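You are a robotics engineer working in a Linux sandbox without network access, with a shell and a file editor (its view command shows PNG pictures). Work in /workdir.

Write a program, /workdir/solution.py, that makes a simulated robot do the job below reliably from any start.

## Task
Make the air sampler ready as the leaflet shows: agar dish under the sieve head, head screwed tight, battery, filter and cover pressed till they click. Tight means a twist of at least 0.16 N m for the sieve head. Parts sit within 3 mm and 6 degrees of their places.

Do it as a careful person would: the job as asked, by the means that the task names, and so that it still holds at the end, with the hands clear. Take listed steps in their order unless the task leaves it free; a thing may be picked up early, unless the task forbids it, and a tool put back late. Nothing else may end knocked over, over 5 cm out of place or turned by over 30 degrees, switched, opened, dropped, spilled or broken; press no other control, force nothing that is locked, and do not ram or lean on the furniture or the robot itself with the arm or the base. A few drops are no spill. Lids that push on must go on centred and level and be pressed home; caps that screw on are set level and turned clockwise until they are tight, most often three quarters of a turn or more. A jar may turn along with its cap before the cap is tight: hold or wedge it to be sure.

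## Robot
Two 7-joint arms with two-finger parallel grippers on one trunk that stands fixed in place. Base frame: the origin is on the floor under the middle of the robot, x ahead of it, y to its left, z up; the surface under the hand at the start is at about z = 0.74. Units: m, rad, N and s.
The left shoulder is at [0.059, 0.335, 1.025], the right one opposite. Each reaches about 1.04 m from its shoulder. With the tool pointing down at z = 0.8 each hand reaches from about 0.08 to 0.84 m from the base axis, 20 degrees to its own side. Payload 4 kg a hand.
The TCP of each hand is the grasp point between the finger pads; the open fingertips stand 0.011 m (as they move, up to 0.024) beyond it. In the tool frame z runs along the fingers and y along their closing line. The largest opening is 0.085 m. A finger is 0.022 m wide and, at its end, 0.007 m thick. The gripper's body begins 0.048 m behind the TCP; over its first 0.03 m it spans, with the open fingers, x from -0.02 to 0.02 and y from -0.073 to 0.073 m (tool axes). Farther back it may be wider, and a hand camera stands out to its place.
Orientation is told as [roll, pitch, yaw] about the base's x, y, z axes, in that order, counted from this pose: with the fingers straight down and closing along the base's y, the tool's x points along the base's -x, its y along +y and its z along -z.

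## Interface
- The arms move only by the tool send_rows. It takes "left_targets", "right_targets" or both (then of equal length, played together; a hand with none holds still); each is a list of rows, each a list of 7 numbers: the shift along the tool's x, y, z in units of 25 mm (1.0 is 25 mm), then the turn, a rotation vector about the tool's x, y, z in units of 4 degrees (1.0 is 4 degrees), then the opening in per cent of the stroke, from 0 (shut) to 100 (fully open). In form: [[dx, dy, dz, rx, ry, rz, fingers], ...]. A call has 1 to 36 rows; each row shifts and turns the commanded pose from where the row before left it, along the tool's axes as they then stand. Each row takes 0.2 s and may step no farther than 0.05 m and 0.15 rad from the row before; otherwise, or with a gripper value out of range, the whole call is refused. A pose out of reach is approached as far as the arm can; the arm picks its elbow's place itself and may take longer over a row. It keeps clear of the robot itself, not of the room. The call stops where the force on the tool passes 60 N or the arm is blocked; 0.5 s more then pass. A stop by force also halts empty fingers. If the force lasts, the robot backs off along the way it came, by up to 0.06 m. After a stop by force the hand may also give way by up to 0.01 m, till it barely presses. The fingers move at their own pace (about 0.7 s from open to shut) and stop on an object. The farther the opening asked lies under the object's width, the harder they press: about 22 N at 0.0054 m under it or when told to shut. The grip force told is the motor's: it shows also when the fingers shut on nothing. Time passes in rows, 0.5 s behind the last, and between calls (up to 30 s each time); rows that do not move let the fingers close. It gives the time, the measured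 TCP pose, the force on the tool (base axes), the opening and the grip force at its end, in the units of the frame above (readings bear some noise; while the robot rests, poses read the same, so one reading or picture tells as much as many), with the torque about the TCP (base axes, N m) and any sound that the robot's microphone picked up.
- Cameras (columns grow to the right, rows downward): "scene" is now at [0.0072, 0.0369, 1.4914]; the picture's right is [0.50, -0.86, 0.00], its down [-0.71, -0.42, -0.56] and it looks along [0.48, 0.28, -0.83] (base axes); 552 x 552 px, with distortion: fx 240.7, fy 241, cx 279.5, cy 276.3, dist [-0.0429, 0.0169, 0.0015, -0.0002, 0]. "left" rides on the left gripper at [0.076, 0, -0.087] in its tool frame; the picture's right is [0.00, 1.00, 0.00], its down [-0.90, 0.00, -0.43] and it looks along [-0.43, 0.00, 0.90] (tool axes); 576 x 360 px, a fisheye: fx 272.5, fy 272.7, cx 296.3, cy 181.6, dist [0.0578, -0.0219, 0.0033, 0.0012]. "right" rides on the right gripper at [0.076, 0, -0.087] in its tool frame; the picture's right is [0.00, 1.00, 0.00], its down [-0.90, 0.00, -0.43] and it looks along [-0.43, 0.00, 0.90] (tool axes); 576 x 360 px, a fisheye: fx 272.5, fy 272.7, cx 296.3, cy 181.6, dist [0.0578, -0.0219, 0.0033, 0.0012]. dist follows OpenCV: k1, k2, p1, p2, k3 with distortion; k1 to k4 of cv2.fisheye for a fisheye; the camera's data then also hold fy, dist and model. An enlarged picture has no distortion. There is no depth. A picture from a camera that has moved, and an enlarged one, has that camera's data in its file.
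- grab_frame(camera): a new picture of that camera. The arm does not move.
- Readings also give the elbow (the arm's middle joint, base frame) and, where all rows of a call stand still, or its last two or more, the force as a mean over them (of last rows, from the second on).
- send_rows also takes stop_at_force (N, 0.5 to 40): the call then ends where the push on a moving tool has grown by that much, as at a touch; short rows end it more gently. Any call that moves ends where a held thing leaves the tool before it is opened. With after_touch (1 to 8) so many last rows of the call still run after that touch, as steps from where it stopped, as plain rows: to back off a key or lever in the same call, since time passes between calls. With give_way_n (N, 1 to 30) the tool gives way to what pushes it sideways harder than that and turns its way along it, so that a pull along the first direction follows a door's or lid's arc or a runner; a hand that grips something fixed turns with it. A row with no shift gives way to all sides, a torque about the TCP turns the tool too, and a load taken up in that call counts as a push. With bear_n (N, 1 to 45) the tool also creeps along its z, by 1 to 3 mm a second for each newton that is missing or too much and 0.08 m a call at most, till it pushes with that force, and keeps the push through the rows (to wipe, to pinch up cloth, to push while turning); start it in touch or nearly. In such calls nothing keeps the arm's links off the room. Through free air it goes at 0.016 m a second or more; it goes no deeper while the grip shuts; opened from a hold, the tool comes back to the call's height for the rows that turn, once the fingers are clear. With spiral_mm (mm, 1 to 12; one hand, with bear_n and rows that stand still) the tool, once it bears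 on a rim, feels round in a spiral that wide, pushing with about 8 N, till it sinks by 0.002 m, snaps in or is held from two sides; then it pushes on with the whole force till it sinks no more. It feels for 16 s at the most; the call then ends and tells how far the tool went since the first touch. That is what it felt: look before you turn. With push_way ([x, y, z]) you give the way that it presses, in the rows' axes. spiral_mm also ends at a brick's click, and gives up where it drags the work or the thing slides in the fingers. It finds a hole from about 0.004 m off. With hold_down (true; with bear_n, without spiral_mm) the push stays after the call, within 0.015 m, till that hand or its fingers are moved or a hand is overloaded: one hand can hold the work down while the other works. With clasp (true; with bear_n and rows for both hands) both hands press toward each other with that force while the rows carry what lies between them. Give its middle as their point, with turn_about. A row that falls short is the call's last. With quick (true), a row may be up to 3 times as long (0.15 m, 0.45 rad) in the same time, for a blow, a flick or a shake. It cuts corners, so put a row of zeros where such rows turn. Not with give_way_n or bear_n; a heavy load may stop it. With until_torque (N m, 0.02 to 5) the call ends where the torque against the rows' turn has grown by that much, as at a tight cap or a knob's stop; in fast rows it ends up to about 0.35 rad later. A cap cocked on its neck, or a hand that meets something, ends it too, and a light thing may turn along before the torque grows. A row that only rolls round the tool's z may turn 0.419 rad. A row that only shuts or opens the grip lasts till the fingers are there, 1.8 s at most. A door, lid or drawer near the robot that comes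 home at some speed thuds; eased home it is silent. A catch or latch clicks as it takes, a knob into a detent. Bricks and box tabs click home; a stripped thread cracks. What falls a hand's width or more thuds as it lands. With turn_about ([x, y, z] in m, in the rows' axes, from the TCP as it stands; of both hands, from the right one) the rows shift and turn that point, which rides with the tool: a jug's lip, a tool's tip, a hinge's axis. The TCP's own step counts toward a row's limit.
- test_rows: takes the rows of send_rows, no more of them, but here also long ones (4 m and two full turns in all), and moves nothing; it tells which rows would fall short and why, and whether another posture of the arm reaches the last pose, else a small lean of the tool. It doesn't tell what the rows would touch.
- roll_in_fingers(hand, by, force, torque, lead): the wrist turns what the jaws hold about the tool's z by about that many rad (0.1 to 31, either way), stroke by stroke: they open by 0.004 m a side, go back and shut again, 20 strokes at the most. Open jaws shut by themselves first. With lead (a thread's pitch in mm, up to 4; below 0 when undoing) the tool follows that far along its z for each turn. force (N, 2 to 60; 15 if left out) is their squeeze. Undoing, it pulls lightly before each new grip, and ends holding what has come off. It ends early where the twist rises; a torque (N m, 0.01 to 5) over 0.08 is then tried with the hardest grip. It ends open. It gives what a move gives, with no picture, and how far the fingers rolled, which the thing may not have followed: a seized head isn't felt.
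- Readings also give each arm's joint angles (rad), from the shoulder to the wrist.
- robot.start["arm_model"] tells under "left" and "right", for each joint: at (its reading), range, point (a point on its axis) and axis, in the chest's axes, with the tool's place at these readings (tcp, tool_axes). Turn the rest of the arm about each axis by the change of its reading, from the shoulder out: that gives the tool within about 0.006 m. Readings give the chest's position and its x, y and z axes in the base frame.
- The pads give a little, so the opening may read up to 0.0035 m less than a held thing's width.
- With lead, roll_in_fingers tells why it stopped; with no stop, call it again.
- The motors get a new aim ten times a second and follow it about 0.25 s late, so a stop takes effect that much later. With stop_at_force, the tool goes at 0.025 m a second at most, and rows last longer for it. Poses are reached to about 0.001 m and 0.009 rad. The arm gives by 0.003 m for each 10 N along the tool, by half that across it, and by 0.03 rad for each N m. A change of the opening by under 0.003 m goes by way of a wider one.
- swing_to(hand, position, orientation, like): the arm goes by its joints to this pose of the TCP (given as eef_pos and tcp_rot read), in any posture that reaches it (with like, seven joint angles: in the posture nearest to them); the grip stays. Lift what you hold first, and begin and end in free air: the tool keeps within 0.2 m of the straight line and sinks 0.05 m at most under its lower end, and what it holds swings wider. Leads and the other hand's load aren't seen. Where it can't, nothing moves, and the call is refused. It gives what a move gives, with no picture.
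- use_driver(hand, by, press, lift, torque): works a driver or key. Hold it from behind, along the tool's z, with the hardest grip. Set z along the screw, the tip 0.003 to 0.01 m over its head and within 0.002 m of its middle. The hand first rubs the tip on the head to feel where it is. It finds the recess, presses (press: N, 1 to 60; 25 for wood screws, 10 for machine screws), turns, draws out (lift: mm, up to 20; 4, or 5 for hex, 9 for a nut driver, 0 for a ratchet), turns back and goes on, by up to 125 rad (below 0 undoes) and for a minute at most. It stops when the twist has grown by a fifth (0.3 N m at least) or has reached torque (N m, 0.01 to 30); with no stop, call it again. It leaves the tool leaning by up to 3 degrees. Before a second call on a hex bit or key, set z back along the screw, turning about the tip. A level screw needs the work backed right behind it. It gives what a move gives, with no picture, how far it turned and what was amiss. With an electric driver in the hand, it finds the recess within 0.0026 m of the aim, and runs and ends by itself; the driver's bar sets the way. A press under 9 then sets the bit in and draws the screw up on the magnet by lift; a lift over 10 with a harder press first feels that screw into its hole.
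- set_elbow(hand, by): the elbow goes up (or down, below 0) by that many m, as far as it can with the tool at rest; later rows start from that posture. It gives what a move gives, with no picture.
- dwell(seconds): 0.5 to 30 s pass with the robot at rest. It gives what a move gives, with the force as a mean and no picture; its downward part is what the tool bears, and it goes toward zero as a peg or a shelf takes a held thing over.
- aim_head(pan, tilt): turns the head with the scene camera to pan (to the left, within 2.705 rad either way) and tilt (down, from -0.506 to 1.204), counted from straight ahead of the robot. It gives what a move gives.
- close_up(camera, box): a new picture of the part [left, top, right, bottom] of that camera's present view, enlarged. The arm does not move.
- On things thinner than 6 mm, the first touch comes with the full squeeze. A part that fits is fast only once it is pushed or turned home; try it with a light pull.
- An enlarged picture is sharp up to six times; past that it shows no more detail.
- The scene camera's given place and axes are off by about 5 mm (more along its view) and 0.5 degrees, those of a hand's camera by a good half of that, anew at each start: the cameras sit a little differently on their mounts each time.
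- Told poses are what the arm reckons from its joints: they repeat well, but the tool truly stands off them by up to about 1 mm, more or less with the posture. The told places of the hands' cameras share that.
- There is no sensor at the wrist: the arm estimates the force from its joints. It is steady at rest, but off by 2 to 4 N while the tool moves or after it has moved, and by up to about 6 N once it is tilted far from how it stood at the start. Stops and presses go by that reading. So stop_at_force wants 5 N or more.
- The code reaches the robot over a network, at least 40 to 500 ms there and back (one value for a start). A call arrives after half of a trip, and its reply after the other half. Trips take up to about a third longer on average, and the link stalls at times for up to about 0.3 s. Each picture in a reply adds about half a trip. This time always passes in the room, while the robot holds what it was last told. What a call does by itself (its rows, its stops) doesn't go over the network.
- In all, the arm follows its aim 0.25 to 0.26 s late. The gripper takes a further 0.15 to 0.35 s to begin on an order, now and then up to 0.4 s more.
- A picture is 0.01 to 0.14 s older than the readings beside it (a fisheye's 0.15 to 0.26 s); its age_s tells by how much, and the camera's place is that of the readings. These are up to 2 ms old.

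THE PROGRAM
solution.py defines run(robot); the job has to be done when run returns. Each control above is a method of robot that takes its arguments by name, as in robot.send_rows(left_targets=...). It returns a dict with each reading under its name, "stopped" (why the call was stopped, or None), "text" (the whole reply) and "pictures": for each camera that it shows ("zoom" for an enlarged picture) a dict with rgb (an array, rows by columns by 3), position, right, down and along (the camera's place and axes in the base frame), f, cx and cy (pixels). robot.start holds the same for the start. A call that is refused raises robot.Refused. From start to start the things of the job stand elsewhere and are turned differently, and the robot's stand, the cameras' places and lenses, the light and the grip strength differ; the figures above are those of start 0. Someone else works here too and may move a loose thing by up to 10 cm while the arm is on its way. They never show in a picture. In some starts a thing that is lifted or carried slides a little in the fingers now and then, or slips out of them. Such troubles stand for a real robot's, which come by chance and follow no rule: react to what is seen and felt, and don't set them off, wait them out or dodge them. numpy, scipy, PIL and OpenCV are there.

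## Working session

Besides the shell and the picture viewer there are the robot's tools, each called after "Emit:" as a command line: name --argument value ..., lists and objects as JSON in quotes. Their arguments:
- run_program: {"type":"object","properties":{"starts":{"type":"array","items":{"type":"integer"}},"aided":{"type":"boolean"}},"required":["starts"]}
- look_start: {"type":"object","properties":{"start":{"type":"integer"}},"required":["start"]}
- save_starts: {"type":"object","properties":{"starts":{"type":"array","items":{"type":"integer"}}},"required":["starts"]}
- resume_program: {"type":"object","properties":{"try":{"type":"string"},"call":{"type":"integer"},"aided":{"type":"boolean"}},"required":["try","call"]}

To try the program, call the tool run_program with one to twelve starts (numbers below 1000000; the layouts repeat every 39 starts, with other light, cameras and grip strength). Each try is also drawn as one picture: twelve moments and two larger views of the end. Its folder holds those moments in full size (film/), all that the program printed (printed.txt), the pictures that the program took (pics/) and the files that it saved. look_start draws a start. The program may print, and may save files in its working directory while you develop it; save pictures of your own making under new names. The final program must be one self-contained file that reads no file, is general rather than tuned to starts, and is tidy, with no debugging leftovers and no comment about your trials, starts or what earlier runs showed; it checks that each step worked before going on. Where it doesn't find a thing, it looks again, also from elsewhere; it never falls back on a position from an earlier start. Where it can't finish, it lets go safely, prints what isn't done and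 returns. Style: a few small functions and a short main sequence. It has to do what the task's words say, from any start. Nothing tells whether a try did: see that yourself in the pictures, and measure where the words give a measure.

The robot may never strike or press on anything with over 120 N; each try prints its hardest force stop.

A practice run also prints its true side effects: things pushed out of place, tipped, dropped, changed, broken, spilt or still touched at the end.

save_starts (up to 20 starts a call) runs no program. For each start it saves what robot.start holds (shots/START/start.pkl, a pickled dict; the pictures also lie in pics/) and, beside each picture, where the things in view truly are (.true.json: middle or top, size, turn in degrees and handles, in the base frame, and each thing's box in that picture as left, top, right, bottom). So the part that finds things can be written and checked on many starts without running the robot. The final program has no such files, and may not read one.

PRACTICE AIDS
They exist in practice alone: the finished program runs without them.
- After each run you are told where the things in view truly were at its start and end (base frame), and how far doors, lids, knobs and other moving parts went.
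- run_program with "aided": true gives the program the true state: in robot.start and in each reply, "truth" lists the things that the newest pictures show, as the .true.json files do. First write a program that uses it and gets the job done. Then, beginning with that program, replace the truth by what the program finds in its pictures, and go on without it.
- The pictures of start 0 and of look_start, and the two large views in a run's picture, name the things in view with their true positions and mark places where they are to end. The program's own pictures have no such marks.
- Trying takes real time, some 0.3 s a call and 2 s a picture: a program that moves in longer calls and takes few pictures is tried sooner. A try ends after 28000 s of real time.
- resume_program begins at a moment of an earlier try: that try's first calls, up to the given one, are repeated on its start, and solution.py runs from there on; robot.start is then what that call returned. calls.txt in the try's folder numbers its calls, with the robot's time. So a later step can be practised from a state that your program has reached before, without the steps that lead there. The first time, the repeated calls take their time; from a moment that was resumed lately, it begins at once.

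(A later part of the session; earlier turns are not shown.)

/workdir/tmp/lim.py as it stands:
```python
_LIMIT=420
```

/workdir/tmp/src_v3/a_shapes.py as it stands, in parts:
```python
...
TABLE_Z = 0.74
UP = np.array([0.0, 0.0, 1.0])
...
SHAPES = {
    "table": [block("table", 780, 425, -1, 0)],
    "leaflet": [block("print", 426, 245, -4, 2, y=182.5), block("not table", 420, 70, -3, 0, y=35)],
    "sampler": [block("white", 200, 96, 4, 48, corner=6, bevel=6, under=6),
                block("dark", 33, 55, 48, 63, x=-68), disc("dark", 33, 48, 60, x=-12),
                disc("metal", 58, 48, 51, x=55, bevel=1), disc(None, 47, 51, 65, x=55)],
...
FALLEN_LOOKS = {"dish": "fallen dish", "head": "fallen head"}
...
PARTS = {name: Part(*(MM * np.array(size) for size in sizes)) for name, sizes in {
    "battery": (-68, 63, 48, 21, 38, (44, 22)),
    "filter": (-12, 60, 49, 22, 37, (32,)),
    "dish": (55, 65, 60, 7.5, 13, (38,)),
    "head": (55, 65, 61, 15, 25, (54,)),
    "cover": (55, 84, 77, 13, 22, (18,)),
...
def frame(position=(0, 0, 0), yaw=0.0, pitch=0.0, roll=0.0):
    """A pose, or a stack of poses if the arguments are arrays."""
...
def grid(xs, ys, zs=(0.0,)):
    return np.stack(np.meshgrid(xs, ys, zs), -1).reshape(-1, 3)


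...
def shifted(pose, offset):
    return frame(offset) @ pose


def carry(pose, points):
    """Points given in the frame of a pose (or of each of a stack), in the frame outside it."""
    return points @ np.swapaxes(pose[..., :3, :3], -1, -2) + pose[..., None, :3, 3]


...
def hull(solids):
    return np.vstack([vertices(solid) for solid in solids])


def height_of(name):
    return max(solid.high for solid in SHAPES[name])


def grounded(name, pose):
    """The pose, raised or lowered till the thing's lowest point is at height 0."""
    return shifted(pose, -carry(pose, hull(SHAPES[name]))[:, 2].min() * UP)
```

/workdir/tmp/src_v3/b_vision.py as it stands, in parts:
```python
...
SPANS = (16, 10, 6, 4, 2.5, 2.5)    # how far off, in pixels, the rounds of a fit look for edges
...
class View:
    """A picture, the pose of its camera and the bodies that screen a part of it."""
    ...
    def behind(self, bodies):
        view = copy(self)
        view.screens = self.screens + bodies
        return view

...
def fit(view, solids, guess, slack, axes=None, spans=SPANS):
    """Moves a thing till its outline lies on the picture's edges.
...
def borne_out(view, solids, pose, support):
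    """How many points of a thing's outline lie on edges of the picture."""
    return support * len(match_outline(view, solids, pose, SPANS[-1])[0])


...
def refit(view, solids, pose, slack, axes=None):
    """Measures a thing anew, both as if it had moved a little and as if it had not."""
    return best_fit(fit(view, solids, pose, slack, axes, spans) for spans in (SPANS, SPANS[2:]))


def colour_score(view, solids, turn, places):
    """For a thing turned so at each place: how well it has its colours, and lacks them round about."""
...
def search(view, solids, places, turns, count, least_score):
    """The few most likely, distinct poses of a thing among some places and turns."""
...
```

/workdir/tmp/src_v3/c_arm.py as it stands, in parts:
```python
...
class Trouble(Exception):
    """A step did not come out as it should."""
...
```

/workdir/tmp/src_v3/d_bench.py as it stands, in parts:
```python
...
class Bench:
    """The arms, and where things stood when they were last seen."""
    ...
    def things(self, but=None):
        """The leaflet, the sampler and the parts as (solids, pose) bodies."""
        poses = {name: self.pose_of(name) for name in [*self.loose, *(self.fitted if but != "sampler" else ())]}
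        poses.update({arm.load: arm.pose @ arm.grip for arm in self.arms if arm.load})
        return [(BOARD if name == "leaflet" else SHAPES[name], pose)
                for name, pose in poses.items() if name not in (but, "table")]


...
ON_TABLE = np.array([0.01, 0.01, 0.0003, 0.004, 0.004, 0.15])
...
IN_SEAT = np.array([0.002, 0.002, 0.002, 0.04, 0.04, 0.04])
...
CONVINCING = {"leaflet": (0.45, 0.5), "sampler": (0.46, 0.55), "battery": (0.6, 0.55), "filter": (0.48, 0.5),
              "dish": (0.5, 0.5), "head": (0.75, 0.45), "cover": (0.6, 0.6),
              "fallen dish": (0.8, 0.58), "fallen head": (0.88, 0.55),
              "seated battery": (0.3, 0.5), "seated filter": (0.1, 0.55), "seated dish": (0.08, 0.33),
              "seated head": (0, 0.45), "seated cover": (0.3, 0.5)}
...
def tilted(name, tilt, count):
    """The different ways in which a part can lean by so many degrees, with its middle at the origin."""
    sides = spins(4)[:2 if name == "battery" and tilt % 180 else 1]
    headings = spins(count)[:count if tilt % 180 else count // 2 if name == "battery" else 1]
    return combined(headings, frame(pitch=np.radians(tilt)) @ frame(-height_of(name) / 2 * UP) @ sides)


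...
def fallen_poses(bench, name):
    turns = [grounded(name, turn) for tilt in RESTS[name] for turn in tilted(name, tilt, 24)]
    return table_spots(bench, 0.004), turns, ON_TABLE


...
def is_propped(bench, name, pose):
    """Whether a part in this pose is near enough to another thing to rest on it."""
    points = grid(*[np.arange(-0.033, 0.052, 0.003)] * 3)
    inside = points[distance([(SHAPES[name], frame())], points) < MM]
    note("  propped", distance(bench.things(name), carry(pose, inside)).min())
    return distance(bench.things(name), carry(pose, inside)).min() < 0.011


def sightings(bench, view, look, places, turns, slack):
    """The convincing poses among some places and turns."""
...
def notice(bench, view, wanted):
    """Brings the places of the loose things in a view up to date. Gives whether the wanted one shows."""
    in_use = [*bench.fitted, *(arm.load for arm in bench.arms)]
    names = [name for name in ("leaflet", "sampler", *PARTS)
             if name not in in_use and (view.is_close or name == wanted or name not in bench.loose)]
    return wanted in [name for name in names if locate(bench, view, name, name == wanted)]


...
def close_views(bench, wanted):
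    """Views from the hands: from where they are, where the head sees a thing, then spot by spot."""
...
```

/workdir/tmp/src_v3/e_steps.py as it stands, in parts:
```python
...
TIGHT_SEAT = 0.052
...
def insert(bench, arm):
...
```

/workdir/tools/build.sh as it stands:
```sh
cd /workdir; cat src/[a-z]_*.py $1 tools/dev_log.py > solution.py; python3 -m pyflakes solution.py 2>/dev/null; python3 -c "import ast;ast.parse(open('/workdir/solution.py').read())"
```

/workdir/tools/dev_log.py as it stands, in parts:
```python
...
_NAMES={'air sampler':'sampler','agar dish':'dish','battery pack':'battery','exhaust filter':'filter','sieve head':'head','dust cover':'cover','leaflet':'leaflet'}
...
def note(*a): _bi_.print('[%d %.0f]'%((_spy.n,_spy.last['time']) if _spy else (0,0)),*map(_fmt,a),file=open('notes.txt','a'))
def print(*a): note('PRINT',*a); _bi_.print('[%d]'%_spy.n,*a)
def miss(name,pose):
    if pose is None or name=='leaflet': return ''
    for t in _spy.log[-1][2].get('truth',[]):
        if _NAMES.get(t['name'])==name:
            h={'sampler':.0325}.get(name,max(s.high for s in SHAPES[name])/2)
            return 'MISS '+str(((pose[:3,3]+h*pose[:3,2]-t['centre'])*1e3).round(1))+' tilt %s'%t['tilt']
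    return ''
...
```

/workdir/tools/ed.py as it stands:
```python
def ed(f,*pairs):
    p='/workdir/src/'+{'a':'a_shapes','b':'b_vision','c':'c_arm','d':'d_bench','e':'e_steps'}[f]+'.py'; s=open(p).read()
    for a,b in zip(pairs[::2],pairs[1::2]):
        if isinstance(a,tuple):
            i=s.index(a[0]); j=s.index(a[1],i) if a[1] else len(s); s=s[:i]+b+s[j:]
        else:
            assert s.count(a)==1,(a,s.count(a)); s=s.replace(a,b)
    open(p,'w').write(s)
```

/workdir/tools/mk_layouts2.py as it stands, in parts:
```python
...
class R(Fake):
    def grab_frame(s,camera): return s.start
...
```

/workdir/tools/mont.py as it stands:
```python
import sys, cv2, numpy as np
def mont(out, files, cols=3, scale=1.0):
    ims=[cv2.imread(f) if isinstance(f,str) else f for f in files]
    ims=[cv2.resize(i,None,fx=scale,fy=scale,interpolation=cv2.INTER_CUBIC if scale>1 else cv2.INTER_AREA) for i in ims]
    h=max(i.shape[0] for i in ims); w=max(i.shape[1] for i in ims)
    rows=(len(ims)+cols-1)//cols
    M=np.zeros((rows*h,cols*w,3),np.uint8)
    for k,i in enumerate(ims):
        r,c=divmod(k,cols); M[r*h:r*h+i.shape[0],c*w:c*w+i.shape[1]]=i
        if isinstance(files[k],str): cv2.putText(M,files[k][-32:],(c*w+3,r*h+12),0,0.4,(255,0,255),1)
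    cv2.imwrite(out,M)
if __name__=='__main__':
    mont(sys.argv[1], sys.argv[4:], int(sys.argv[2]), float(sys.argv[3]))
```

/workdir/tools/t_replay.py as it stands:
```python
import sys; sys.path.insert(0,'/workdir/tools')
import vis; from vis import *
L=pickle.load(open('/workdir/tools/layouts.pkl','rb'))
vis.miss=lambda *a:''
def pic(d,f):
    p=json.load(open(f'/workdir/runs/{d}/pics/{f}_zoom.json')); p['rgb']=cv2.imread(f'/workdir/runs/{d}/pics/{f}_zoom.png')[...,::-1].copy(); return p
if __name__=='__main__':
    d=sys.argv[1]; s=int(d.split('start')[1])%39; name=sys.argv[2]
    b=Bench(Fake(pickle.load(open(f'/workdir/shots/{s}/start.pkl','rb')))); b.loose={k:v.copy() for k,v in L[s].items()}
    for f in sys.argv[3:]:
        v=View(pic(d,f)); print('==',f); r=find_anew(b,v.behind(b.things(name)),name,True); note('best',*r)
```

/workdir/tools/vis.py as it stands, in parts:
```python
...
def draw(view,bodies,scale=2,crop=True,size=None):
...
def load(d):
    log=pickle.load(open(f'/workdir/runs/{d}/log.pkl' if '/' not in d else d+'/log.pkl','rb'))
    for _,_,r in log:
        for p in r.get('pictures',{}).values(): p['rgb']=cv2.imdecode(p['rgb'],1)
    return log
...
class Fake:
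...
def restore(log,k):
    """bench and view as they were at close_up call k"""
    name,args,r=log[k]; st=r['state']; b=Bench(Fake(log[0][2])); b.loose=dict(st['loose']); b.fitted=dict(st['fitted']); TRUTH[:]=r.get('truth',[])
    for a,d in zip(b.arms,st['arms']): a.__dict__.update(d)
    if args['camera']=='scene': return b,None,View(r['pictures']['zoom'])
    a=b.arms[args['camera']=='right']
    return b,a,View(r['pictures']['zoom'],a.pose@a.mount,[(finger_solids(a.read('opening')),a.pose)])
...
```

View /workdir/tmp/a.png

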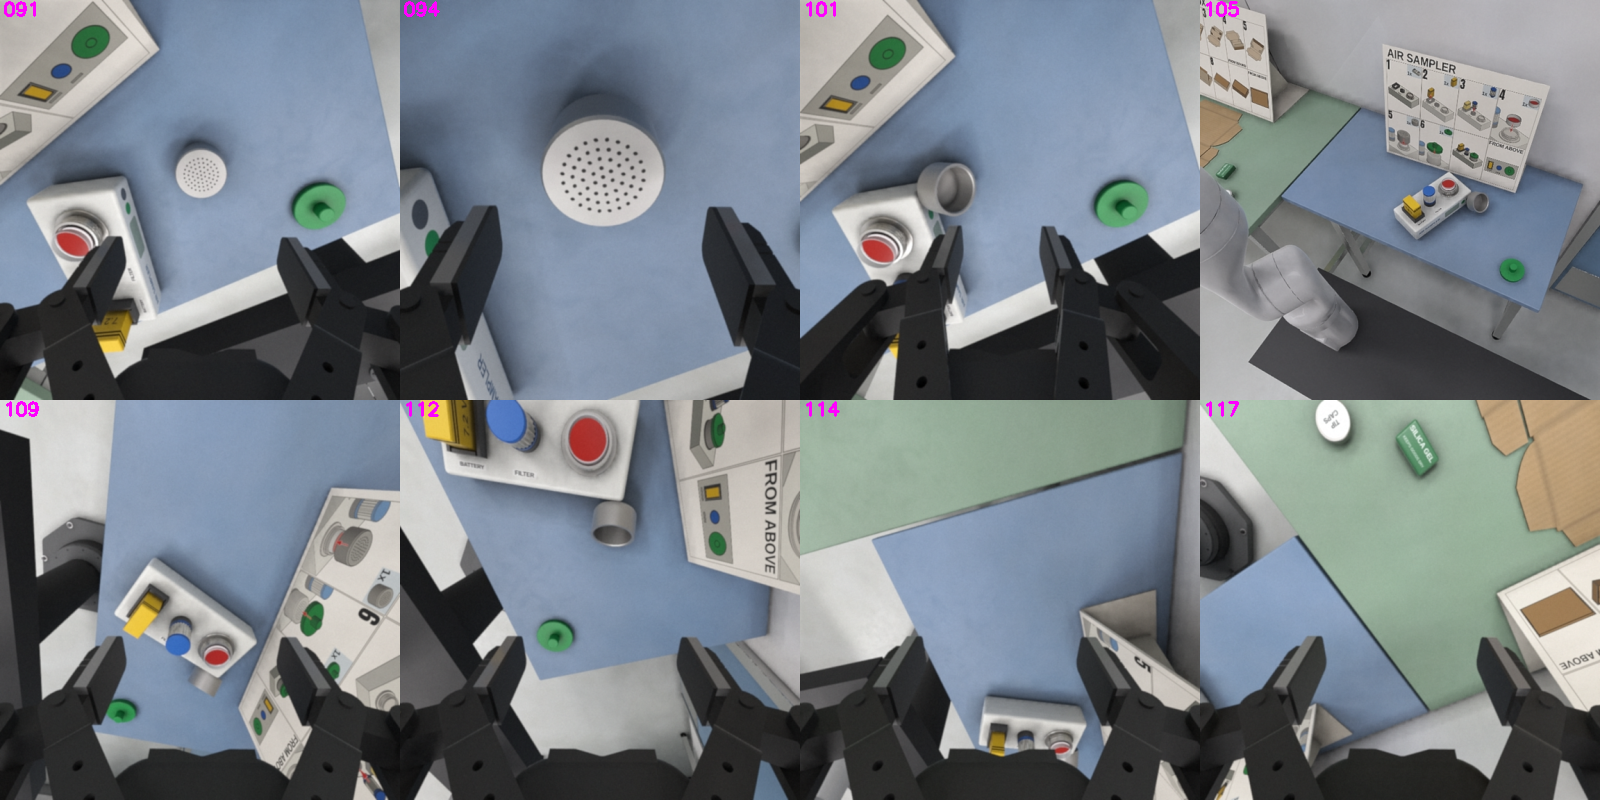

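```bash
cd /workdir/tools; cat > /workdir/tmp/q3.py <<'E'
import sys,warnings,time; sys.path.insert(0,'/workdir/tools'); warnings.simplefilter('ignore')
from t_replay import *
vis.note=lambda *a:None
b=Bench(Fake(pickle.load(open(f'/workdir/shots/18/start.pkl','rb')))); b.loose={k:v.copy() for k,v in L[18].items()}
for n in ('battery','filter','dish'): del b.loose[n]; b.fitted[n]=frame((PARTS[n].x,0,PARTS[n].seat))
name='head'; look='fallen head'; CONVINCING[look]=(.5,.3); ims=[]
for f in '101 109 112 114'.split():
    print(f); w=View(pic('040_start3918',f)).behind(b.things(name)); t=time.time()
    for kind,P in ((1,fallen_poses),(2,propped_poses)):
        S=sorted(sightings(b,w,look,*P(b,name)),key=lambda s:-s[3])
        for p,su,ed,m in S[:4]:
            print('  ',kind,'score%.2f s%.2f B%.0f tilt%.0f low%.0f'%((m-su-.05*p[2,2])/.6,su,ed,np.degrees(np.arccos(p[2,2].clip(-1,1))),1e3*(carry(p,hull(SHAPES[name]))[:,2].min()-.74)),1e3*(p[:3,3]+.016*p[:3,2]-[.507,.173,.771]),is_propped(b,name,p))
    print(time.time()-t)
    if S: ims.append(draw(w,[(SHAPES[look],S[0][0])],4,size=400))
mont('/workdir/tmp/a.png',ims,4)
E
python3 /workdir/tmp/q3.py; cat /workdir/tmp/t_merit_head.py | head -30
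```

```text
101
   1 score0.82 s0.35 B68 tilt90 low-0 [ 5.26 -1.58 -3.73] True
   1 score0.74 s0.40 B75 tilt90 low-0 [ 1.18 -3.91 -3.74] False
   1 score0.80 s0.33 B49 tilt90 low-0 [ 1.99 -0.85 -3.73] True
   1 score0.77 s0.34 B52 tilt90 low0 [ 1.56 -1.24 -3.73] True
   2 score0.78 s0.67 B105 tilt141 low37 [-157.96   82.94   35.15] True
   2 score0.79 s0.62 B150 tilt170 low7 [ 2.85 -1.98 -3.59] True
   2 score0.78 s0.58 B140 tilt161 low3 [ 1.57 -0.37 -3.98] True
   2 score0.81 s0.49 B74 tilt78 low-9 [ 1.21  1.32 -9.53] True
5.094313621520996
109
   1 score0.82 s0.44 B31 tilt90 low-0 [10.95 10.92 -3.74] True
   1 score0.78 s0.39 B21 tilt90 low-0 [ 6.62 17.7  -3.74] True
   1 score0.81 s0.31 B18 tilt90 low-0 [ 5.45  9.19 -3.74] True
   1 score0.77 s0.33 B29 tilt180 low-0 [  9.54   6.28 -14.79] True
   2 score0.83 s0.98 B90 tilt130 low-5 [ 3.18 -2.22 -5.62] True
   2 score0.85 s0.52 B30 tilt42 low-9 [  5.14  -1.5  -10.14] True
   2 score0.84 s0.46 B34 tilt120 low-11 [  7.     0.64 -11.14] True
   2 score0.84 s0.40 B16 tilt63 low0 [ 1.36 13.55  0.97] True
6.887157440185547
112
   1 score0.85 s0.43 B79 tilt180 low0 [  3.69   2.68 -14.79] True
   1 score0.76 s0.36 B43 tilt90 low-0 [ 0.43 -2.83 -3.74] False
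   1 score0.74 s0.32 B33 tilt90 low-0 [-1.06  0.9  -3.73] True
   2 score0.85 s0.49 B60 tilt2 low3 [  3.21   1.9  -10.67] True
   2 score0.87 s0.47 B56 tilt54 low-11 [  5.23   1.19 -10.08] True
   2 score0.85 s0.46 B62 tilt20 low-6 [  4.88   0.65 -12.66] True
   2 score0.85 s0.49 B77 tilt123 low-16 [  2.75   0.84 -15.72] True
5.256201982498169
114
   1 score0.69 s0.73 B77 tilt90 low-0 [-197.6   174.54   -3.73] False
   1 score0.66 s0.34 B22 tilt90 low-0 [147.33 336.3   -3.74] True
   1 score0.67 s0.31 B30 tilt90 low-0 [-205.63  138.27   -3.74] False
   2 score0.73 s0.86 B66 tilt121 low-10 [164.63 327.7   -9.86] True
   2 score0.76 s0.78 B85 tilt121 low35 [136.27 354.74  35.72] True
   2 score0.73 s0.38 B38 tilt56 low51 [128.51 363.44  51.53] True
   2 score0.73 s0.41 B59 tilt97 low54 [112.98 368.76  51.54] True
6.219817161560059
import sys,time; sys.path.insert(0,'/workdir/tools')
import os,warnings; os.environ['OMP_NUM_THREADS']='1'; os.environ['OPENBLAS_NUM_THREADS']='1'; warnings.simplefilter('ignore')
import vis; from vis import *
from multiprocessing import Pool
cv2.setNumThreads(1); vis.note=lambda *a:None
def job(d):
    log=load(d); out=[]
    for k,(n,a,r) in enumerate(log):
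        if n!='close_up' or 'state' not in r or 'leaflet' not in r['state']['loose'] or a['camera']=='scene': continue
        T={NAMES.get(t['name']):t for t in r.get('truth',[])}; st=r['state']
        names=[x for x in ['head'] if x in T and x not in st['fitted'] and x not in [q['load'] for q in st['arms']] and T[x]['centre'][2]<.77 and (T[x]['tilt']>30 or (k+len(x))%6==0 or x=='battery' and k%2)]
        if not names: continue
        b,arm,v=restore(log,k)
        for name in names:
            t=T[name]; w=v.behind(b.things(name)); h=height_of(name)/2
            if not w.shows(np.array(t['centre'])): continue
            S=[]
            for look,P in ((name,standing_poses(b,name)),(FALLEN_LOOKS.get(name,name),fallen_poses(b,name))):
                for p,su,m in sightings(b,w,look,*P):
                    ok=np.linalg.norm(p[:3,3]+h*p[:3,2]-t['centre'])<.008 and abs(np.degrees(np.arccos(p[2,2].clip(-1,1)))-t['tilt'])<15
                    S.append((ok,m-su-.05*p[2,2],su,p[2,2]))
            out.append((d,k,name,t['tilt'],np.array(S)))
    return out
if __name__=='__main__':
    D=[os.path.dirname(f) for f in sorted(glob.glob('/workdir/runs/*/log.pkl')) if f[14:17]>='016']
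    R=sum(Pool(2).map(job,D,1),[]); pickle.dump(R,open('/workdir/tmp/merit_head.pkl','wb')); print(len(D),len(R))
```

View /workdir/tmp/a.png

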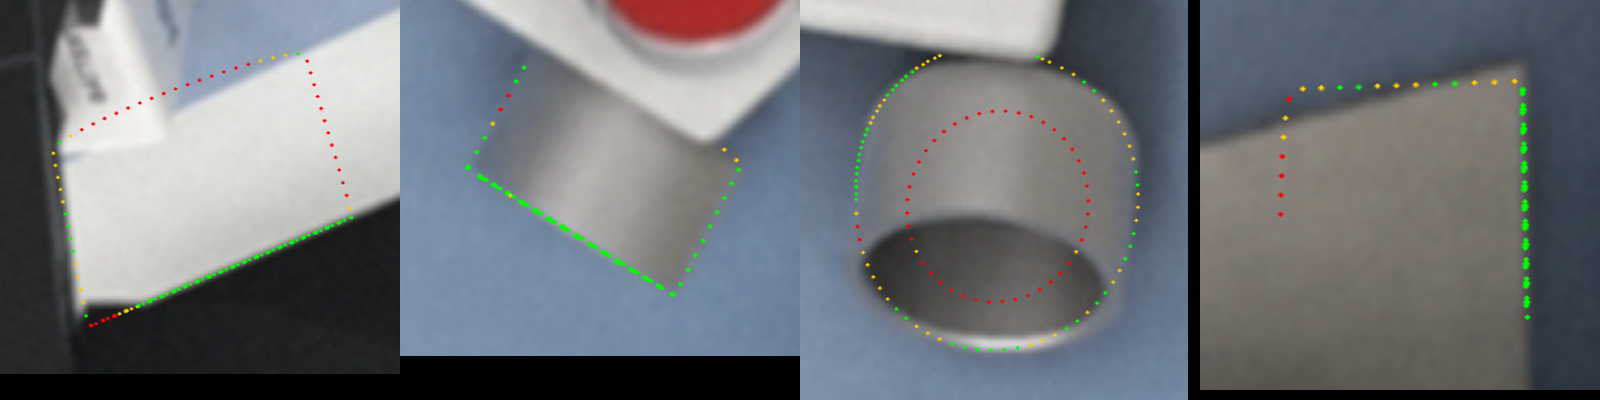

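```bash
cd /workdir/tools; python3 - <<'E'
from ed import ed
ed('d',('def survey(bench, wanted):',None),'''def find_leaning(bench, views, name):
    """Tries every tilt where the views show most of a part's colour. Gives the pose that they agree on best."""
    def agreement(pose):
        fits = [(view, *fit(view, solids, pose, IN_SEAT, spans=SPANS[3:])) for view in views]
        return sum(support ** 2 * borne_out(view, solids, pose, support) for view, pose, support in fits)

    look, views = FALLEN_LOOKS.get(name, name), [view.behind(bench.things(name)) for view in views]
    solids, (least_score, least_support), found = SHAPES[look], CONVINCING[look], []
    turns = [grounded(name, turn) for tilt in range(18, 181, 18) for turn in tilted(name, tilt, 16)]
    for view in views:
        for _, rough in search(view, solids, *fallen_poses(bench, name)[:2], 1, 0.8 * least_score):
            x, y, _ = rough[:3, 3] + height_of(name) / 2 * rough[:3, 2]
            places = grid(*[np.linspace(-0.012, 0.012, 7)] * 2) + [x, y, TABLE_Z]
            found += [fit(view, solids, guess, LEANING, frame((x, y, TABLE_Z + 0.02)), SPANS[2:])
                      for turn in turns for _, guess in search(view, solids, places, [turn], 1, 0.8 * least_score)]
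    if found: note("leaning", *[x for p, s in sorted(found, key=lambda f: -f[1])[:12] for x in ("\\n   ", s, agreement(p), np.degrees(np.arccos(p[2, 2])), p, miss(name, p))])
    return max((pose for pose, support in found if support > least_support), key=agreement, default=None)


def survey(bench, wanted):
    views = []
    for view in close_views(bench, wanted):
        if notice(bench, view, wanted):
            return
        views.append(view)
    pose = find_leaning(bench, views, wanted) if wanted in PARTS else None
    if pose is None:
        raise Trouble(f"the {wanted} is nowhere to be seen")
    note("leaning at", pose, miss(wanted, pose))
    bench.loose[wanted] = pose
''','PROPPED = np','LEANING = np.array([0.005, 0.005, 0.001, 0.15, 0.15, 0.15])\nPROPPED = np')
E
cat > /workdir/tmp/q3.py <<'E'
import sys,warnings,time; sys.path.insert(0,'/workdir/tools'); warnings.simplefilter('ignore')
from t_replay import *
vis.miss=lambda n,p:str(1e3*(p[:3,3]+.016*p[:3,2]-[.507,.173,.771]))
b=Bench(Fake(pickle.load(open(f'/workdir/shots/18/start.pkl','rb')))); b.loose={k:v.copy() for k,v in L[18].items()}
for n in ('battery','filter','dish'): del b.loose[n]; b.fitted[n]=frame((PARTS[n].x,0,PARTS[n].seat))
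V=[View(pic('040_start3918',f)) for f in '101 109 112 114 117'.split()]; t=time.time()
p=find_leaning(b,V,'head'); note(time.time()-t,p,vis.miss('',p))
mont('/workdir/tmp/a.png',[draw(v.behind(b.things('head')),[(SHAPES['fallen head'],refit(v.behind(b.things('head')),SHAPES['fallen head'],p,ON_TABLE)[0])],4,size=300) for v in V[:3]],3)
E
python3 /workdir/tmp/q3.py
```

```text
leaning 
    0.677 61 57.1 <514.4 184.5 762.5 | -110.8 57.1 1.8> [ 2.14 -0.88  0.16] 
    0.657 70.9 51.5 <511.7 181.4 761.5 | -112.1 51.5 0.9> [-0.25 -3.15  0.51] 
    0.648 96.7 123 <504.4 161.9 779.5 | 68.4 -57.4 -2.7> [ 3.03  1.12 -0.12] 
    0.647 16.3 113 <505.3 169.5 775.8 | -109.1 67.2 -176.8> [ 3.94 10.16 -1.39] 
    0.621 52.2 51.4 <509.4 181.3 761.6 | -90.8 51.3 2.3> [ 1.62 -4.21  0.59] 
    0.609 54.7 118 <504.0 160.1 778.2 | -114.5 62.3 178.5> [ 2.5   0.2  -0.22] 
    0.606 38 34.5 <498.4 176.4 755.7 | -23.1 34.5 2.1> [-0.53 -0.7  -2.11] 
    0.603 62 161 <510.3 169.4 779.0 | 112.0 -19.1 -0.4> [ 1.42  1.3  -7.08] 
    0.596 21.9 53.5 <514.3 186.3 761.6 | -109.6 53.4 3.1> [2.18 1.53 0.08] 
    0.596 36 51.4 <500.3 166.9 761.6 | 23.3 51.4 -0.1> [ 4.78 -1.11  0.62] 
    0.593 32.1 31 <502.2 179.1 755.4 | -46.0 31.0 1.6> [ 0.59 -0.17 -1.88] 
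    0.592 10.2 67.7 <515.2 197.0 764.1 | -113.0 67.7 0.7> [ 2.21 10.42 -0.77]
41.1 <504.4 161.9 779.5 | 68.4 -57.4 -2.7> [ 3.03  1.12 -0.12]
```

View /workdir/tmp/a.png

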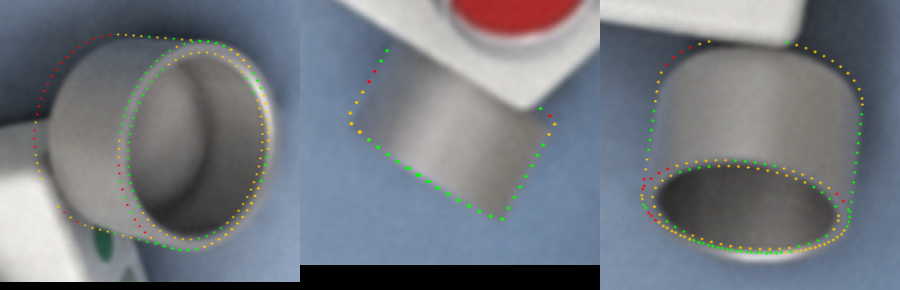

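```bash
cd /workdir/tools; python3 - <<'E'
from ed import ed
ed('d',('            found += [fit(view, solids, guess, LEANING','    if found: note('),'''            for turn in turns:
                guess = shifted(turn, places[colour_score(view, solids, turn, places).argmax()])
                found.append(fit(view, solids, guess, LEANING, frame((x, y, TABLE_Z + 0.02)), SPANS[1:]))
''','LEANING = np.array([0.005, 0.005, 0.001,','LEANING = np.array([0.005, 0.005, 0.002,')
E
python3 /workdir/tmp/q3.py; cd ..; sh tools/build.sh tmp/lim.py
```

```text
leaning 
    0.684 59.5 57 <514.4 184.4 762.1 | -110.6 56.9 2.0> [ 2.18 -0.92 -0.18] 
    0.654 91.1 122 <504.5 162.1 779.1 | 68.8 -57.7 -2.2> [ 2.98  1.46 -0.41] 
    0.651 69.4 51.6 <511.7 181.5 761.3 | -112.3 51.6 0.8> [-0.27 -2.99  0.25] 
    0.647 17.6 113 <505.3 169.4 775.6 | -109.3 67.3 -177.0> [ 3.96 10.07 -1.55] 
    0.621 49.2 51.5 <509.4 181.3 761.5 | -90.5 51.5 2.3> [ 1.63 -4.16  0.48] 
    0.614 21 53.4 <514.2 186.2 761.3 | -109.6 53.4 3.1> [ 2.14  1.38 -0.14] 
    0.603 36 51.4 <500.3 166.9 761.6 | 23.3 51.4 -0.2> [ 4.78 -1.1   0.63] 
    0.6 39.7 18.7 <502.0 175.4 747.8 | 0.0 18.4 3.9> [ 0.07  1.33 -8.07] 
    0.6 39.1 50.9 <514.4 181.1 761.7 | -133.4 50.9 -0.8> [-0.92 -1.09  0.74] 
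    0.597 55.4 161 <510.7 168.9 780.1 | 112.5 -19.1 -0.2> [ 1.74  0.77 -6.03] 
    0.595 36.1 18.7 <501.9 175.0 747.9 | 21.8 16.6 8.8> [ 0.04  1.36 -7.96] 
    0.595 49.9 68.9 <512.6 183.8 765.2 | -111.6 68.9 -1.0> [ 0.38 -3.21 -0.03]
44.1 <504.5 162.1 779.1 | 68.8 -57.7 -2.2> [ 2.98  1.46 -0.41]
```

Emit:
resume_program --try "040_start3918" --call 80 --aided true

```text
start 3918: the program ran to its end; ended at 430 s after 111 calls; force stops 0; side effects: none; picture: runs/041_start3918/film.png
truly, at the start (base frame, m): air sampler middle [0.45, 0.28, 0.772], turned -23.0 degrees; agar dish middle [0.495, 0.036, 0.747], turned -87.0 degrees; battery pack middle [0.346, 0.455, 0.765], turned -119.0 degrees; exhaust filter middle [0.469, 0.57, 0.764], turned -85.0 degrees; sieve head middle [0.486, 0.117, 0.756], turned -140.0 degrees; dust cover middle [0.368, 0.017, 0.753], turned 47.0 degrees; leaflet middle [0.652, 0.305, 0.887], turned -87.0 degrees
truly, at the end (base frame, m): air sampler middle [0.45, 0.28, 0.772], turned -23.0 degrees; agar dish middle [0.5, 0.259, 0.807], turned -80.0 degrees; battery pack middle [0.387, 0.306, 0.814], turned 157.0 degrees; exhaust filter middle [0.439, 0.285, 0.814], turned -81.0 degrees; sieve head middle [0.507, 0.173, 0.771], turned 100.0 degrees; dust cover middle [0.368, 0.017, 0.753], turned 47.0 degrees; logger middle [0.158, 0.905, 0.748], turned -6.0 degrees
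truly, parts that move: sample box right lid wing turns from 90 (shut) to 0 (open) degrees: 0 at the start, 0 to 0 on the way, 0 at the end; sample box right back ear turns from 90 (shut) to 0 (open) degrees: 0 at the start, 0 to 0 on the way, 0 at the end; sample box right side turns from 90 (shut) to 0 (open) degrees: 0 at the start, 0 to 0 on the way, 0 at the end
[25] Trouble: the sampler is nowhere to be seen
[52] Trouble: the sampler is nowhere to be seen
[79] Trouble: the sampler is nowhere to be seen
[106] Trouble: the sampler is nowhere to be seen
[109] Not fitted and secured: battery, filter, dish, head, cover
```

```bash
cd /workdir; cat > tmp/lim.py <<'E'
_LIMIT=420
_gr=get_ready
def get_ready(bench):
    truth=bench.robot.grab_frame(camera='scene').get('truth',[])+bench.robot.start.get('truth',[])
    for t in truth:
        n=_NAMES.get(t['name'])
        if n in PARTS and t['centre'][2]>.8:
            bench.fitted[n]=frame((PARTS[n].x,0,TIGHT_SEAT if n=='head' else PARTS[n].seat))
            if n!='dish': bench.secured.add(n)
    for t in truth:
        if bench.fitted and t['name']=='air sampler': bench.loose['sampler']=frame([*t['centre'][:2],TABLE_Z],np.radians(t['yaw']))
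    _gr(bench)
E
sh tools/build.sh tmp/lim.py; python3 -m cProfile -s cumtime tmp/q3.py | grep -E "agreement|find_leaning|\(fit\)|search|colour_score|unhidden"
```

```text
        1    0.008    0.008   54.383   54.383 d_bench.py:394(find_leaning)
      636    0.505    0.001   41.524    0.065 b_vision.py:137(fit)
    13325    0.316    0.000   36.332    0.003 b_vision.py:71(unhidden)
       39    0.002    0.000   10.432    0.267 d_bench.py:396(agreement)
        5    0.085    0.017    8.716    1.743 b_vision.py:198(search)
      560    0.097    0.000    6.921    0.012 b_vision.py:177(colour_score)
    12200    0.018    0.000    0.087    0.000 fromnumeric.py:1446(searchsorted)
    12200    0.048    0.000    0.048    0.000 {method 'searchsorted' of 'numpy.ndarray' objects}
    12200    0.003    0.000    0.003    0.000 fromnumeric.py:1442(_searchsorted_dispatcher)
       10    0.000    0.000    0.001    0.000 __init__.py:756(search)
        1    0.000    0.000    0.000    0.000 __init__.py:886(_search_paths)
        4    0.000    0.000    0.000    0.000 __init__.py:174(search)
       10    0.000    0.000    0.000    0.000 __init__.py:804(search)
       12    0.000    0.000    0.000    0.000 {method 'search' of 're.Pattern' objects}
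```

Emit:
resume_program --try "040_start3918" --call 80 --aided true

```text
start 3918: the program ran to its end; ended at 898 s after 270 calls; force stops 0; side effects: none; picture: runs/042_start3918/film.png
truly, at the start (base frame, m): air sampler middle [0.45, 0.28, 0.772], turned -23.0 degrees; agar dish middle [0.495, 0.036, 0.747], turned -87.0 degrees; battery pack middle [0.346, 0.455, 0.765], turned -119.0 degrees; exhaust filter middle [0.469, 0.57, 0.764], turned -85.0 degrees; sieve head middle [0.486, 0.117, 0.756], turned -140.0 degrees; dust cover middle [0.368, 0.017, 0.753], turned 47.0 degrees; leaflet middle [0.652, 0.305, 0.887], turned -87.0 degrees
truly, at the end (base frame, m): air sampler middle [0.45, 0.28, 0.772], turned -23.0 degrees; agar dish middle [0.5, 0.259, 0.807], turned -80.0 degrees; battery pack middle [0.387, 0.306, 0.814], turned 157.0 degrees; exhaust filter middle [0.439, 0.285, 0.814], turned -81.0 degrees; sieve head middle [0.501, 0.259, 0.808], turned 164.0 degrees; dust cover middle [0.501, 0.259, 0.831], turned 45.0 degrees
truly, parts that move: sample box right lid wing turns from 90 (shut) to 0 (open) degrees: 0 at the start, 0 to 0 on the way, 0 at the end; sample box right back ear turns from 90 (shut) to 0 (open) degrees: 0 at the start, 0 to 0 on the way, 0 at the end; sample box right side turns from 90 (shut) to 0 (open) degrees: 0 at the start, 0 to 0 on the way, 0 at the end
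[56] Trouble: the head is no longer where it was
[73] Trouble: the head is no longer where it was
[91] Trouble: the head is no longer where it was
[108] Trouble: the head is no longer where it was
[125] Trouble: the head is no longer where it was
[145] Trouble: stopped in row 5 (right hand): the held thing left the tool; the commanded pose is now the measured one
[268] The air sampler is ready.
```

```bash
cd /workdir; cp tmp/final_v3.py solution.py; grep -E "head|PRINT|leaning|^ |gripped|load|set down" runs/042_start3918/notes.txt | cut -c1-170 | head -60
```

```text
[21 187]   seat head 0.2432 <0.4 -0.2 -0.0 | -0.0 0.4 -0.0> MISS [-6.4 85.6 46.2] tilt 128
[28 205]   seat head 0.2018 <0.3 0.6 -0.3 | 0.0 0.3 -0.5> MISS [-6.1 86.4 46. ] tilt 128
[30 212]   seat head 0.1284 <0.1 0.2 0.1 | 0.0 0.1 -0.2> MISS [-4.8 86.2 46.5] tilt 128
[32 221]   seat head 0 <0.0 0.0 0.0 | 0.0 0.0 -0.0> MISS [-7.  86.  46.4] tilt 128
[34 226]   seat head 0 <0.0 0.0 0.0 | 0.0 0.0 -0.0> MISS [-7.  86.  46.4] tilt 128
[34 226] leaning 
    0.8855 221.4 124.1 <502.6 162.3 780.7 | 68.5 -55.8 -4.2> MISS [1.6 1.2 0.7] tilt 128 
    0.837 185.9 124.9 <502.9 162.2 780.6 | 69.0 -55.1 -1.4> MISS [0.9 1.4 0.4] tilt 128 
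    0.7802 106.5 55.02 <512.4 185.6 762.2 | -113.0 55.0 -0.5> MISS [0.4 0.4 0.4] tilt 128 
    0.7652 179.4 124.1 <502.7 162.7 780.9 | 47.6 -55.2 11.2> MISS [2.2 1.4 0.9] tilt 128 
    0.7389 191.1 123.8 <504.7 161.9 780.0 | 68.4 -56.2 -3.8> MISS [3.6 0.9 0. ] tilt 128 
    0.7315 42.89 139.5 <282.3 440.1 781.8 | -0.0 -40.5 -0.3> MISS [-214.3  267.    -1.4] tilt 128 
    0.7083 97.28 56.37 <512.8 186.3 762.7 | -113.3 56.4 0.1> MISS [0.5 1.  0.6] tilt 128 
    0.7009 63.4 63.35 <513.5 187.9 762.4 | -111.3 63.3 1.3> MISS [ 0.9  1.6 -1.3] tilt 128 
    0.688 101.1 55.92 <514.2 184.2 762.2 | -114.6 55.9 0.6> MISS [ 1.4 -0.8  0.2] tilt 128 
    0.6765 54.21 108.1 <502.7 162.5 775.8 | -109.2 71.8 -175.0> MISS [ 2.   3.5 -0.3] tilt 128 
    0.6452 36.27 19.43 <506.6 180.8 748.6 | -68.2 19.3 -2.5> MISS [ 2.3  3.2 -7.2] tilt 128 
    0.6429 50.84 147.5 <514.9 170.0 781.9 | 134.6 -32.2 4.5> MISS [ 1.   2.2 -2.7] tilt 128
[34 226] leaning at <502.6 162.3 780.7 | 68.5 -55.8 -4.2> MISS [1.6 1.2 0.7] tilt 128
[36 263] plan take the head 50.28 left <510.1 178.5 783.1 | -116.0 -24.1 2.6> 0.0546 0.0706
[38 270]   local head 0.6593 <502.6 163.4 780.7 | 70.9 -55.8 -4.2> MISS [1.1 2.6 0.7] tilt 128
[38 270]   seat head 0.176 <-0.2 1.2 -0.7 | 0.0 -0.4 -0.6> MISS [-6.7 87.4 45.8] tilt 128
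[38 270] plan take the head 49.98 left <509.4 180.0 783.1 | -113.7 -24.1 2.6> 0.0546 0.0706
[40 277]   local head 0.6102 <503.1 163.8 780.7 | 71.7 -55.8 -4.2> MISS [1.4 3.  0.7] tilt 128
[40 277]   seat head 0.0493 <-0.1 -0.1 0.1 | -0.0 -0.1 0.0> MISS [-7.  86.1 46.6] tilt 128
[42 283] gripped 0.0547 36.0
[43 285] plan set the head down 92.07 left <501.3 50.8 779.6 | 120.0 10.1 0.0>
[45 290] plan set the head down 91.44 left <501.3 50.8 779.6 | 120.0 10.1 0.0>
[47 299] set down [ 0.43 -0.78  2.11] [-0.6  0.7  1.6]
[49 302] plan take the head 1.986 right <513.4 29.5 781.6 | 119.8 -44.9 -0.0> 0.054 0.07
[54 320]   local head 0.6061 <491.6 61.8 769.3 | -43.8 89.9 16.0> MISS [ 1.7 -3.1  1.3] tilt 90
[54 320]   seat head 0.2 <-0.0 0.0 0.1 | -0.0 0.0 -0.0> MISS [  2.6 203.9  49.6] tilt 90
[54 320] plan take the head 1.728 right <510.3 29.7 781.5 | 120.2 -44.9 -0.0> 0.054 0.07
[56 327]   local head 0.3039 <490.8 62.4 769.2 | -39.4 89.9 19.7> MISS [ 1.1 -2.5  1.3] tilt 90
[56 327]   seat head 0.05882 <0.0 0.0 0.1 | -0.0 0.1 -0.0> MISS [  2.6 203.9  49.7] tilt 90
[56 327] PRINT Trouble: the head is no longer where it was
[66 356] plan take the head 1.986 right <510.3 29.7 781.5 | 120.2 -44.9 -0.0> 0.054 0.07
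[71 373]   local head 0.569 <490.9 62.4 769.2 | -43.3 89.9 15.9> MISS [ 1.2 -2.4  1.3] tilt 90
[71 373]   seat head 0.2 <-0.0 0.0 0.2 | -0.0 0.1 0.1> MISS [  2.8 204.5  49.9] tilt 90
[71 373] plan take the head 1.729 right <509.9 30.5 781.5 | 120.8 -44.9 -0.0> 0.054 0.07
[73 380]   local head 0.3041 <490.9 62.0 769.2 | -39.3 89.9 19.8> MISS [ 1.2 -2.8  1.2] tilt 90
[73 380]   seat head 0.3 <0.0 0.0 0.7 | -0.0 0.2 -0.4> MISS [  2.9 204.6  50.3] tilt 90
[73 380] PRINT Trouble: the head is no longer where it was
[83 406] plan take the head 1.986 right <509.9 30.5 781.5 | 120.8 -44.9 -0.0> 0.054 0.07
[88 422]   local head 0.4872 <491.0 59.3 769.2 | -42.5 89.9 16.2> MISS [ 1.4 -5.5  1.2] tilt 90
[88 422]   seat head 0.1493 <-0.0 0.0 0.2 | 0.0 0.0 0.0> MISS [  2.3 200.4  49.8] tilt 90
[89 422]   local head 0.5216 <491.5 61.1 769.2 | -42.8 89.9 16.0> MISS [ 1.9 -3.7  1.2] tilt 90
[89 422]   seat head 0.2239 <-0.0 0.0 0.1 | 0.0 0.0 0.0> MISS [  3.7 201.5  49.7] tilt 90
[89 422] plan take the head 1.73 right <510.7 29.3 781.4 | 121.2 -44.9 -0.0> 0.054 0.07
[91 434]   local head 0.2968 <490.0 61.6 769.1 | -37.9 89.9 18.0> MISS [ 1.  -2.7  1.1] tilt 90
[91 434]   seat head 0.25 <-0.0 0.0 0.3 | -0.0 0.1 -0.1> MISS [  3.7 201.5  49.9] tilt 90
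[91 434] PRINT Trouble: the head is no longer where it was
[101 460] plan take the head 1.986 right <510.7 29.3 781.4 | 121.2 -44.9 -0.0> 0.054 0.07
[106 476]   local head 0.7249 <490.5 66.0 769.1 | -44.9 89.9 14.9> MISS [0.6 1.1 1.2] tilt 90
[106 476]   seat head 0.1385 <-0.0 0.1 0.4 | -0.0 0.1 0.1> MISS [  0.6 212.8  50.2] tilt 90
[106 476] plan take the head 1.735 right <509.2 33.9 781.3 | 120.3 -44.9 -0.0> 0.054 0.07
[108 490]   local head 0.2898 <492.1 63.1 769.1 | -43.1 89.9 17.3> MISS [ 2.  -1.9  1.1] tilt 90
[108 490]   seat head 0.4074 <0.0 0.0 0.5 | 0.0 0.0 -0.3> MISS [  0.7 212.8  50.2] tilt 90
[108 490] PRINT Trouble: the head is no longer where it was
[118 516] plan take the head 1.987 right <509.2 33.9 781.3 | 120.3 -44.9 -0.0> 0.054 0.07
```

```bash
cd /workdir/tools; grep calibrate ../runs/042_start3918/notes.txt; cat > /workdir/tmp/q4.py <<'E'
import sys,warnings,time; sys.path.insert(0,'/workdir/tools'); warnings.simplefilter('ignore')
import vis; from vis import *
log=load('042_start3918'); ims=[]
for k in (54,56,108):
    b,a,v=restore(log,k); w=v.behind(b.things('head')); p,s=refit(w,SHAPES['fallen head'],b.loose['head'],ON_TABLE); note(k,s,p,miss('head',p))
    ims.append(draw(w,[(SHAPES['fallen head'],p)],3,size=380))
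    if k==56: ims.append(cv2.resize(v.picture['rgb'][...,::-1],(380,380)))
    for dy in (-.3,-.2,-.1,.1,.2):
        q,s=refit(w,SHAPES['fallen head'],frame(p[:3,3],dy)@frame(-p[:3,3])@p,ON_TABLE); note('   ',dy,s,q,miss('head',q))
    q,s=refit(w,SHAPES['fallen head'],shifted(p,-.0012*UP),ON_TABLE); note('   lower',s,q,miss('head',q))
mont('/workdir/tmp/a.png',ims,4)
E
python3 /workdir/tmp/q4.py
```

```text
[5 159] calibrate left 0.8957 <-0.1 0.1 2.3 | 0.3 0.2 -0.2>
[7 165] calibrate left 0.8571 <0.0 -0.0 0.0 | -0.1 0.1 -0.0>
[10 172] calibrate right 0.902 <0.7 1.3 1.6 | 0.1 -0.0 0.2>
[12 175] calibrate right 0.9082 <0.0 -0.0 0.0 | 0.0 -0.0 0.0>
54 0.606 <491.6 61.8 769.3 | -43.8 89.9 16.0> MISS [ 1.7 -3.1  1.3] tilt 90
    -0.3 0.328 <492.9 63.5 769.3 | -59.4 89.9 16.3> MISS [-1.1 -3.1  1.3] tilt 90
    -0.2 0.341 <491.9 63.3 769.3 | -51.1 89.9 18.3> MISS [-0.4 -2.8  1.3] tilt 90
    -0.1 0.571 <491.6 62.2 769.2 | -43.6 89.9 16.6> MISS [ 1.6 -2.7  1.3] tilt 90
    0.1 0.573 <490.8 61.6 769.2 | -41.5 89.9 17.1> MISS [ 1.3 -3.1  1.3] tilt 90
    0.2 0.556 <490.6 61.9 769.2 | -38.2 89.9 19.9> MISS [ 1.1 -2.7  1.2] tilt 90
   lower 0.659 <490.3 63.2 768.0 | -38.5 89.9 20.9> MISS [ 0.5 -1.6  0. ] tilt 90
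56 0.304 <490.8 62.4 769.2 | -39.4 89.9 19.7> MISS [ 1.1 -2.5  1.3] tilt 90
    -0.3 0.242 <491.9 63.2 769.2 | -59.3 89.9 18.7> MISS [-2.7 -3.6  1.2] tilt 90
    -0.2 0.223 <491.8 61.8 769.2 | -49.6 89.9 20.8> MISS [-0.8 -4.4  1.2] tilt 90
    -0.1 0.293 <492.5 63.6 769.2 | -41.7 89.9 21.5> MISS [ 1.7 -1.7  1.2] tilt 90
    0.1 0.291 <492.3 63.3 769.2 | -36.1 89.9 23.8> MISS [ 2.4 -1.7  1.2] tilt 90
    0.2 0.21 <492.2 62.8 769.2 | -33.2 89.9 18.8> MISS [ 4.2 -0.9  1.2] tilt 90
   lower 0.623 <490.9 64.0 767.5 | 70.8 90.0 130.4> MISS [ 1.  -0.9 -0.5] tilt 90
108 0.29 <492.1 63.1 769.1 | -43.1 89.9 17.3> MISS [ 2.  -1.9  1.1] tilt 90
    -0.3 0.249 <491.7 62.9 769.0 | -59.0 89.9 18.2> MISS [-2.8 -3.8  1. ] tilt 90
    -0.2 0.222 <493.8 63.8 769.1 | -56.2 89.9 16.4> MISS [ 0.6 -2.5  1.1] tilt 90
    -0.1 0.301 <492.1 63.4 769.0 | -44.9 89.9 18.4> MISS [ 1.3 -2.   1. ] tilt 90
    0.1 0.296 <492.0 63.1 769.0 | -39.8 89.9 20.5> MISS [ 2.  -1.9  1. ] tilt 90
    0.2 0.204 <491.6 62.5 769.1 | -30.3 89.9 17.9> MISS [ 4.3 -0.5  1.1] tilt 90
   lower 0.649 <490.5 63.9 767.4 | 57.4 90.0 117.2> MISS [ 0.6 -1.  -0.6] tilt 90
```

View /workdir/tmp/a.png

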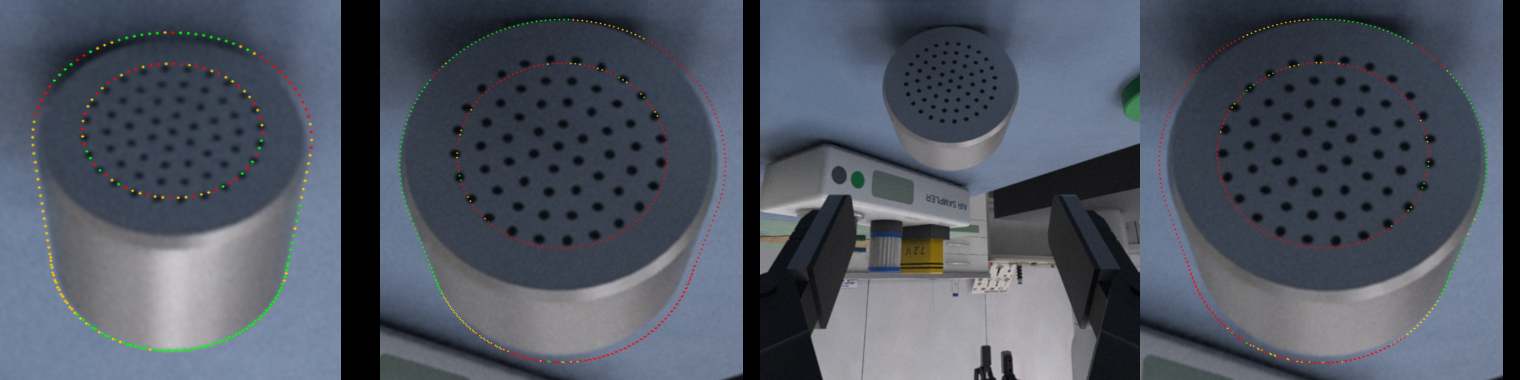

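```bash
cd /workdir/tools; python3 - <<'E'
from ed import ed
ed('e','    bench.loose[name] = arm.pose @ arm.grip\n','    bench.loose[name] = pose @ arm.grip\n')
E
cd ..; cat tmp/drop.py
```

```text
_LIMIT=520
_pick=pick_up; _dropped=set(); _rng=None
def pick_up(bench,name):
    global _rng
    arm=_pick(bench,name)
    if name not in _dropped:
        _dropped.add(name)
        _rng=_rng or np.random.default_rng(int(abs(bench.loose['table'][0,3])*1e6))
        tilt={'battery':.6,'filter':.5}.get(name,.2)*_rng.choice([-1,1])
        arm.move(shifted(arm.pose,-_rng.uniform(0,.03)*UP)@frame(pitch=tilt))
        arm.set_jaws(arm.read('opening')+.02); arm.set_jaws(0); arm.load=None
        note('DROPPED',name)
        raise Trouble('dev drop '+name)
    return arm
```

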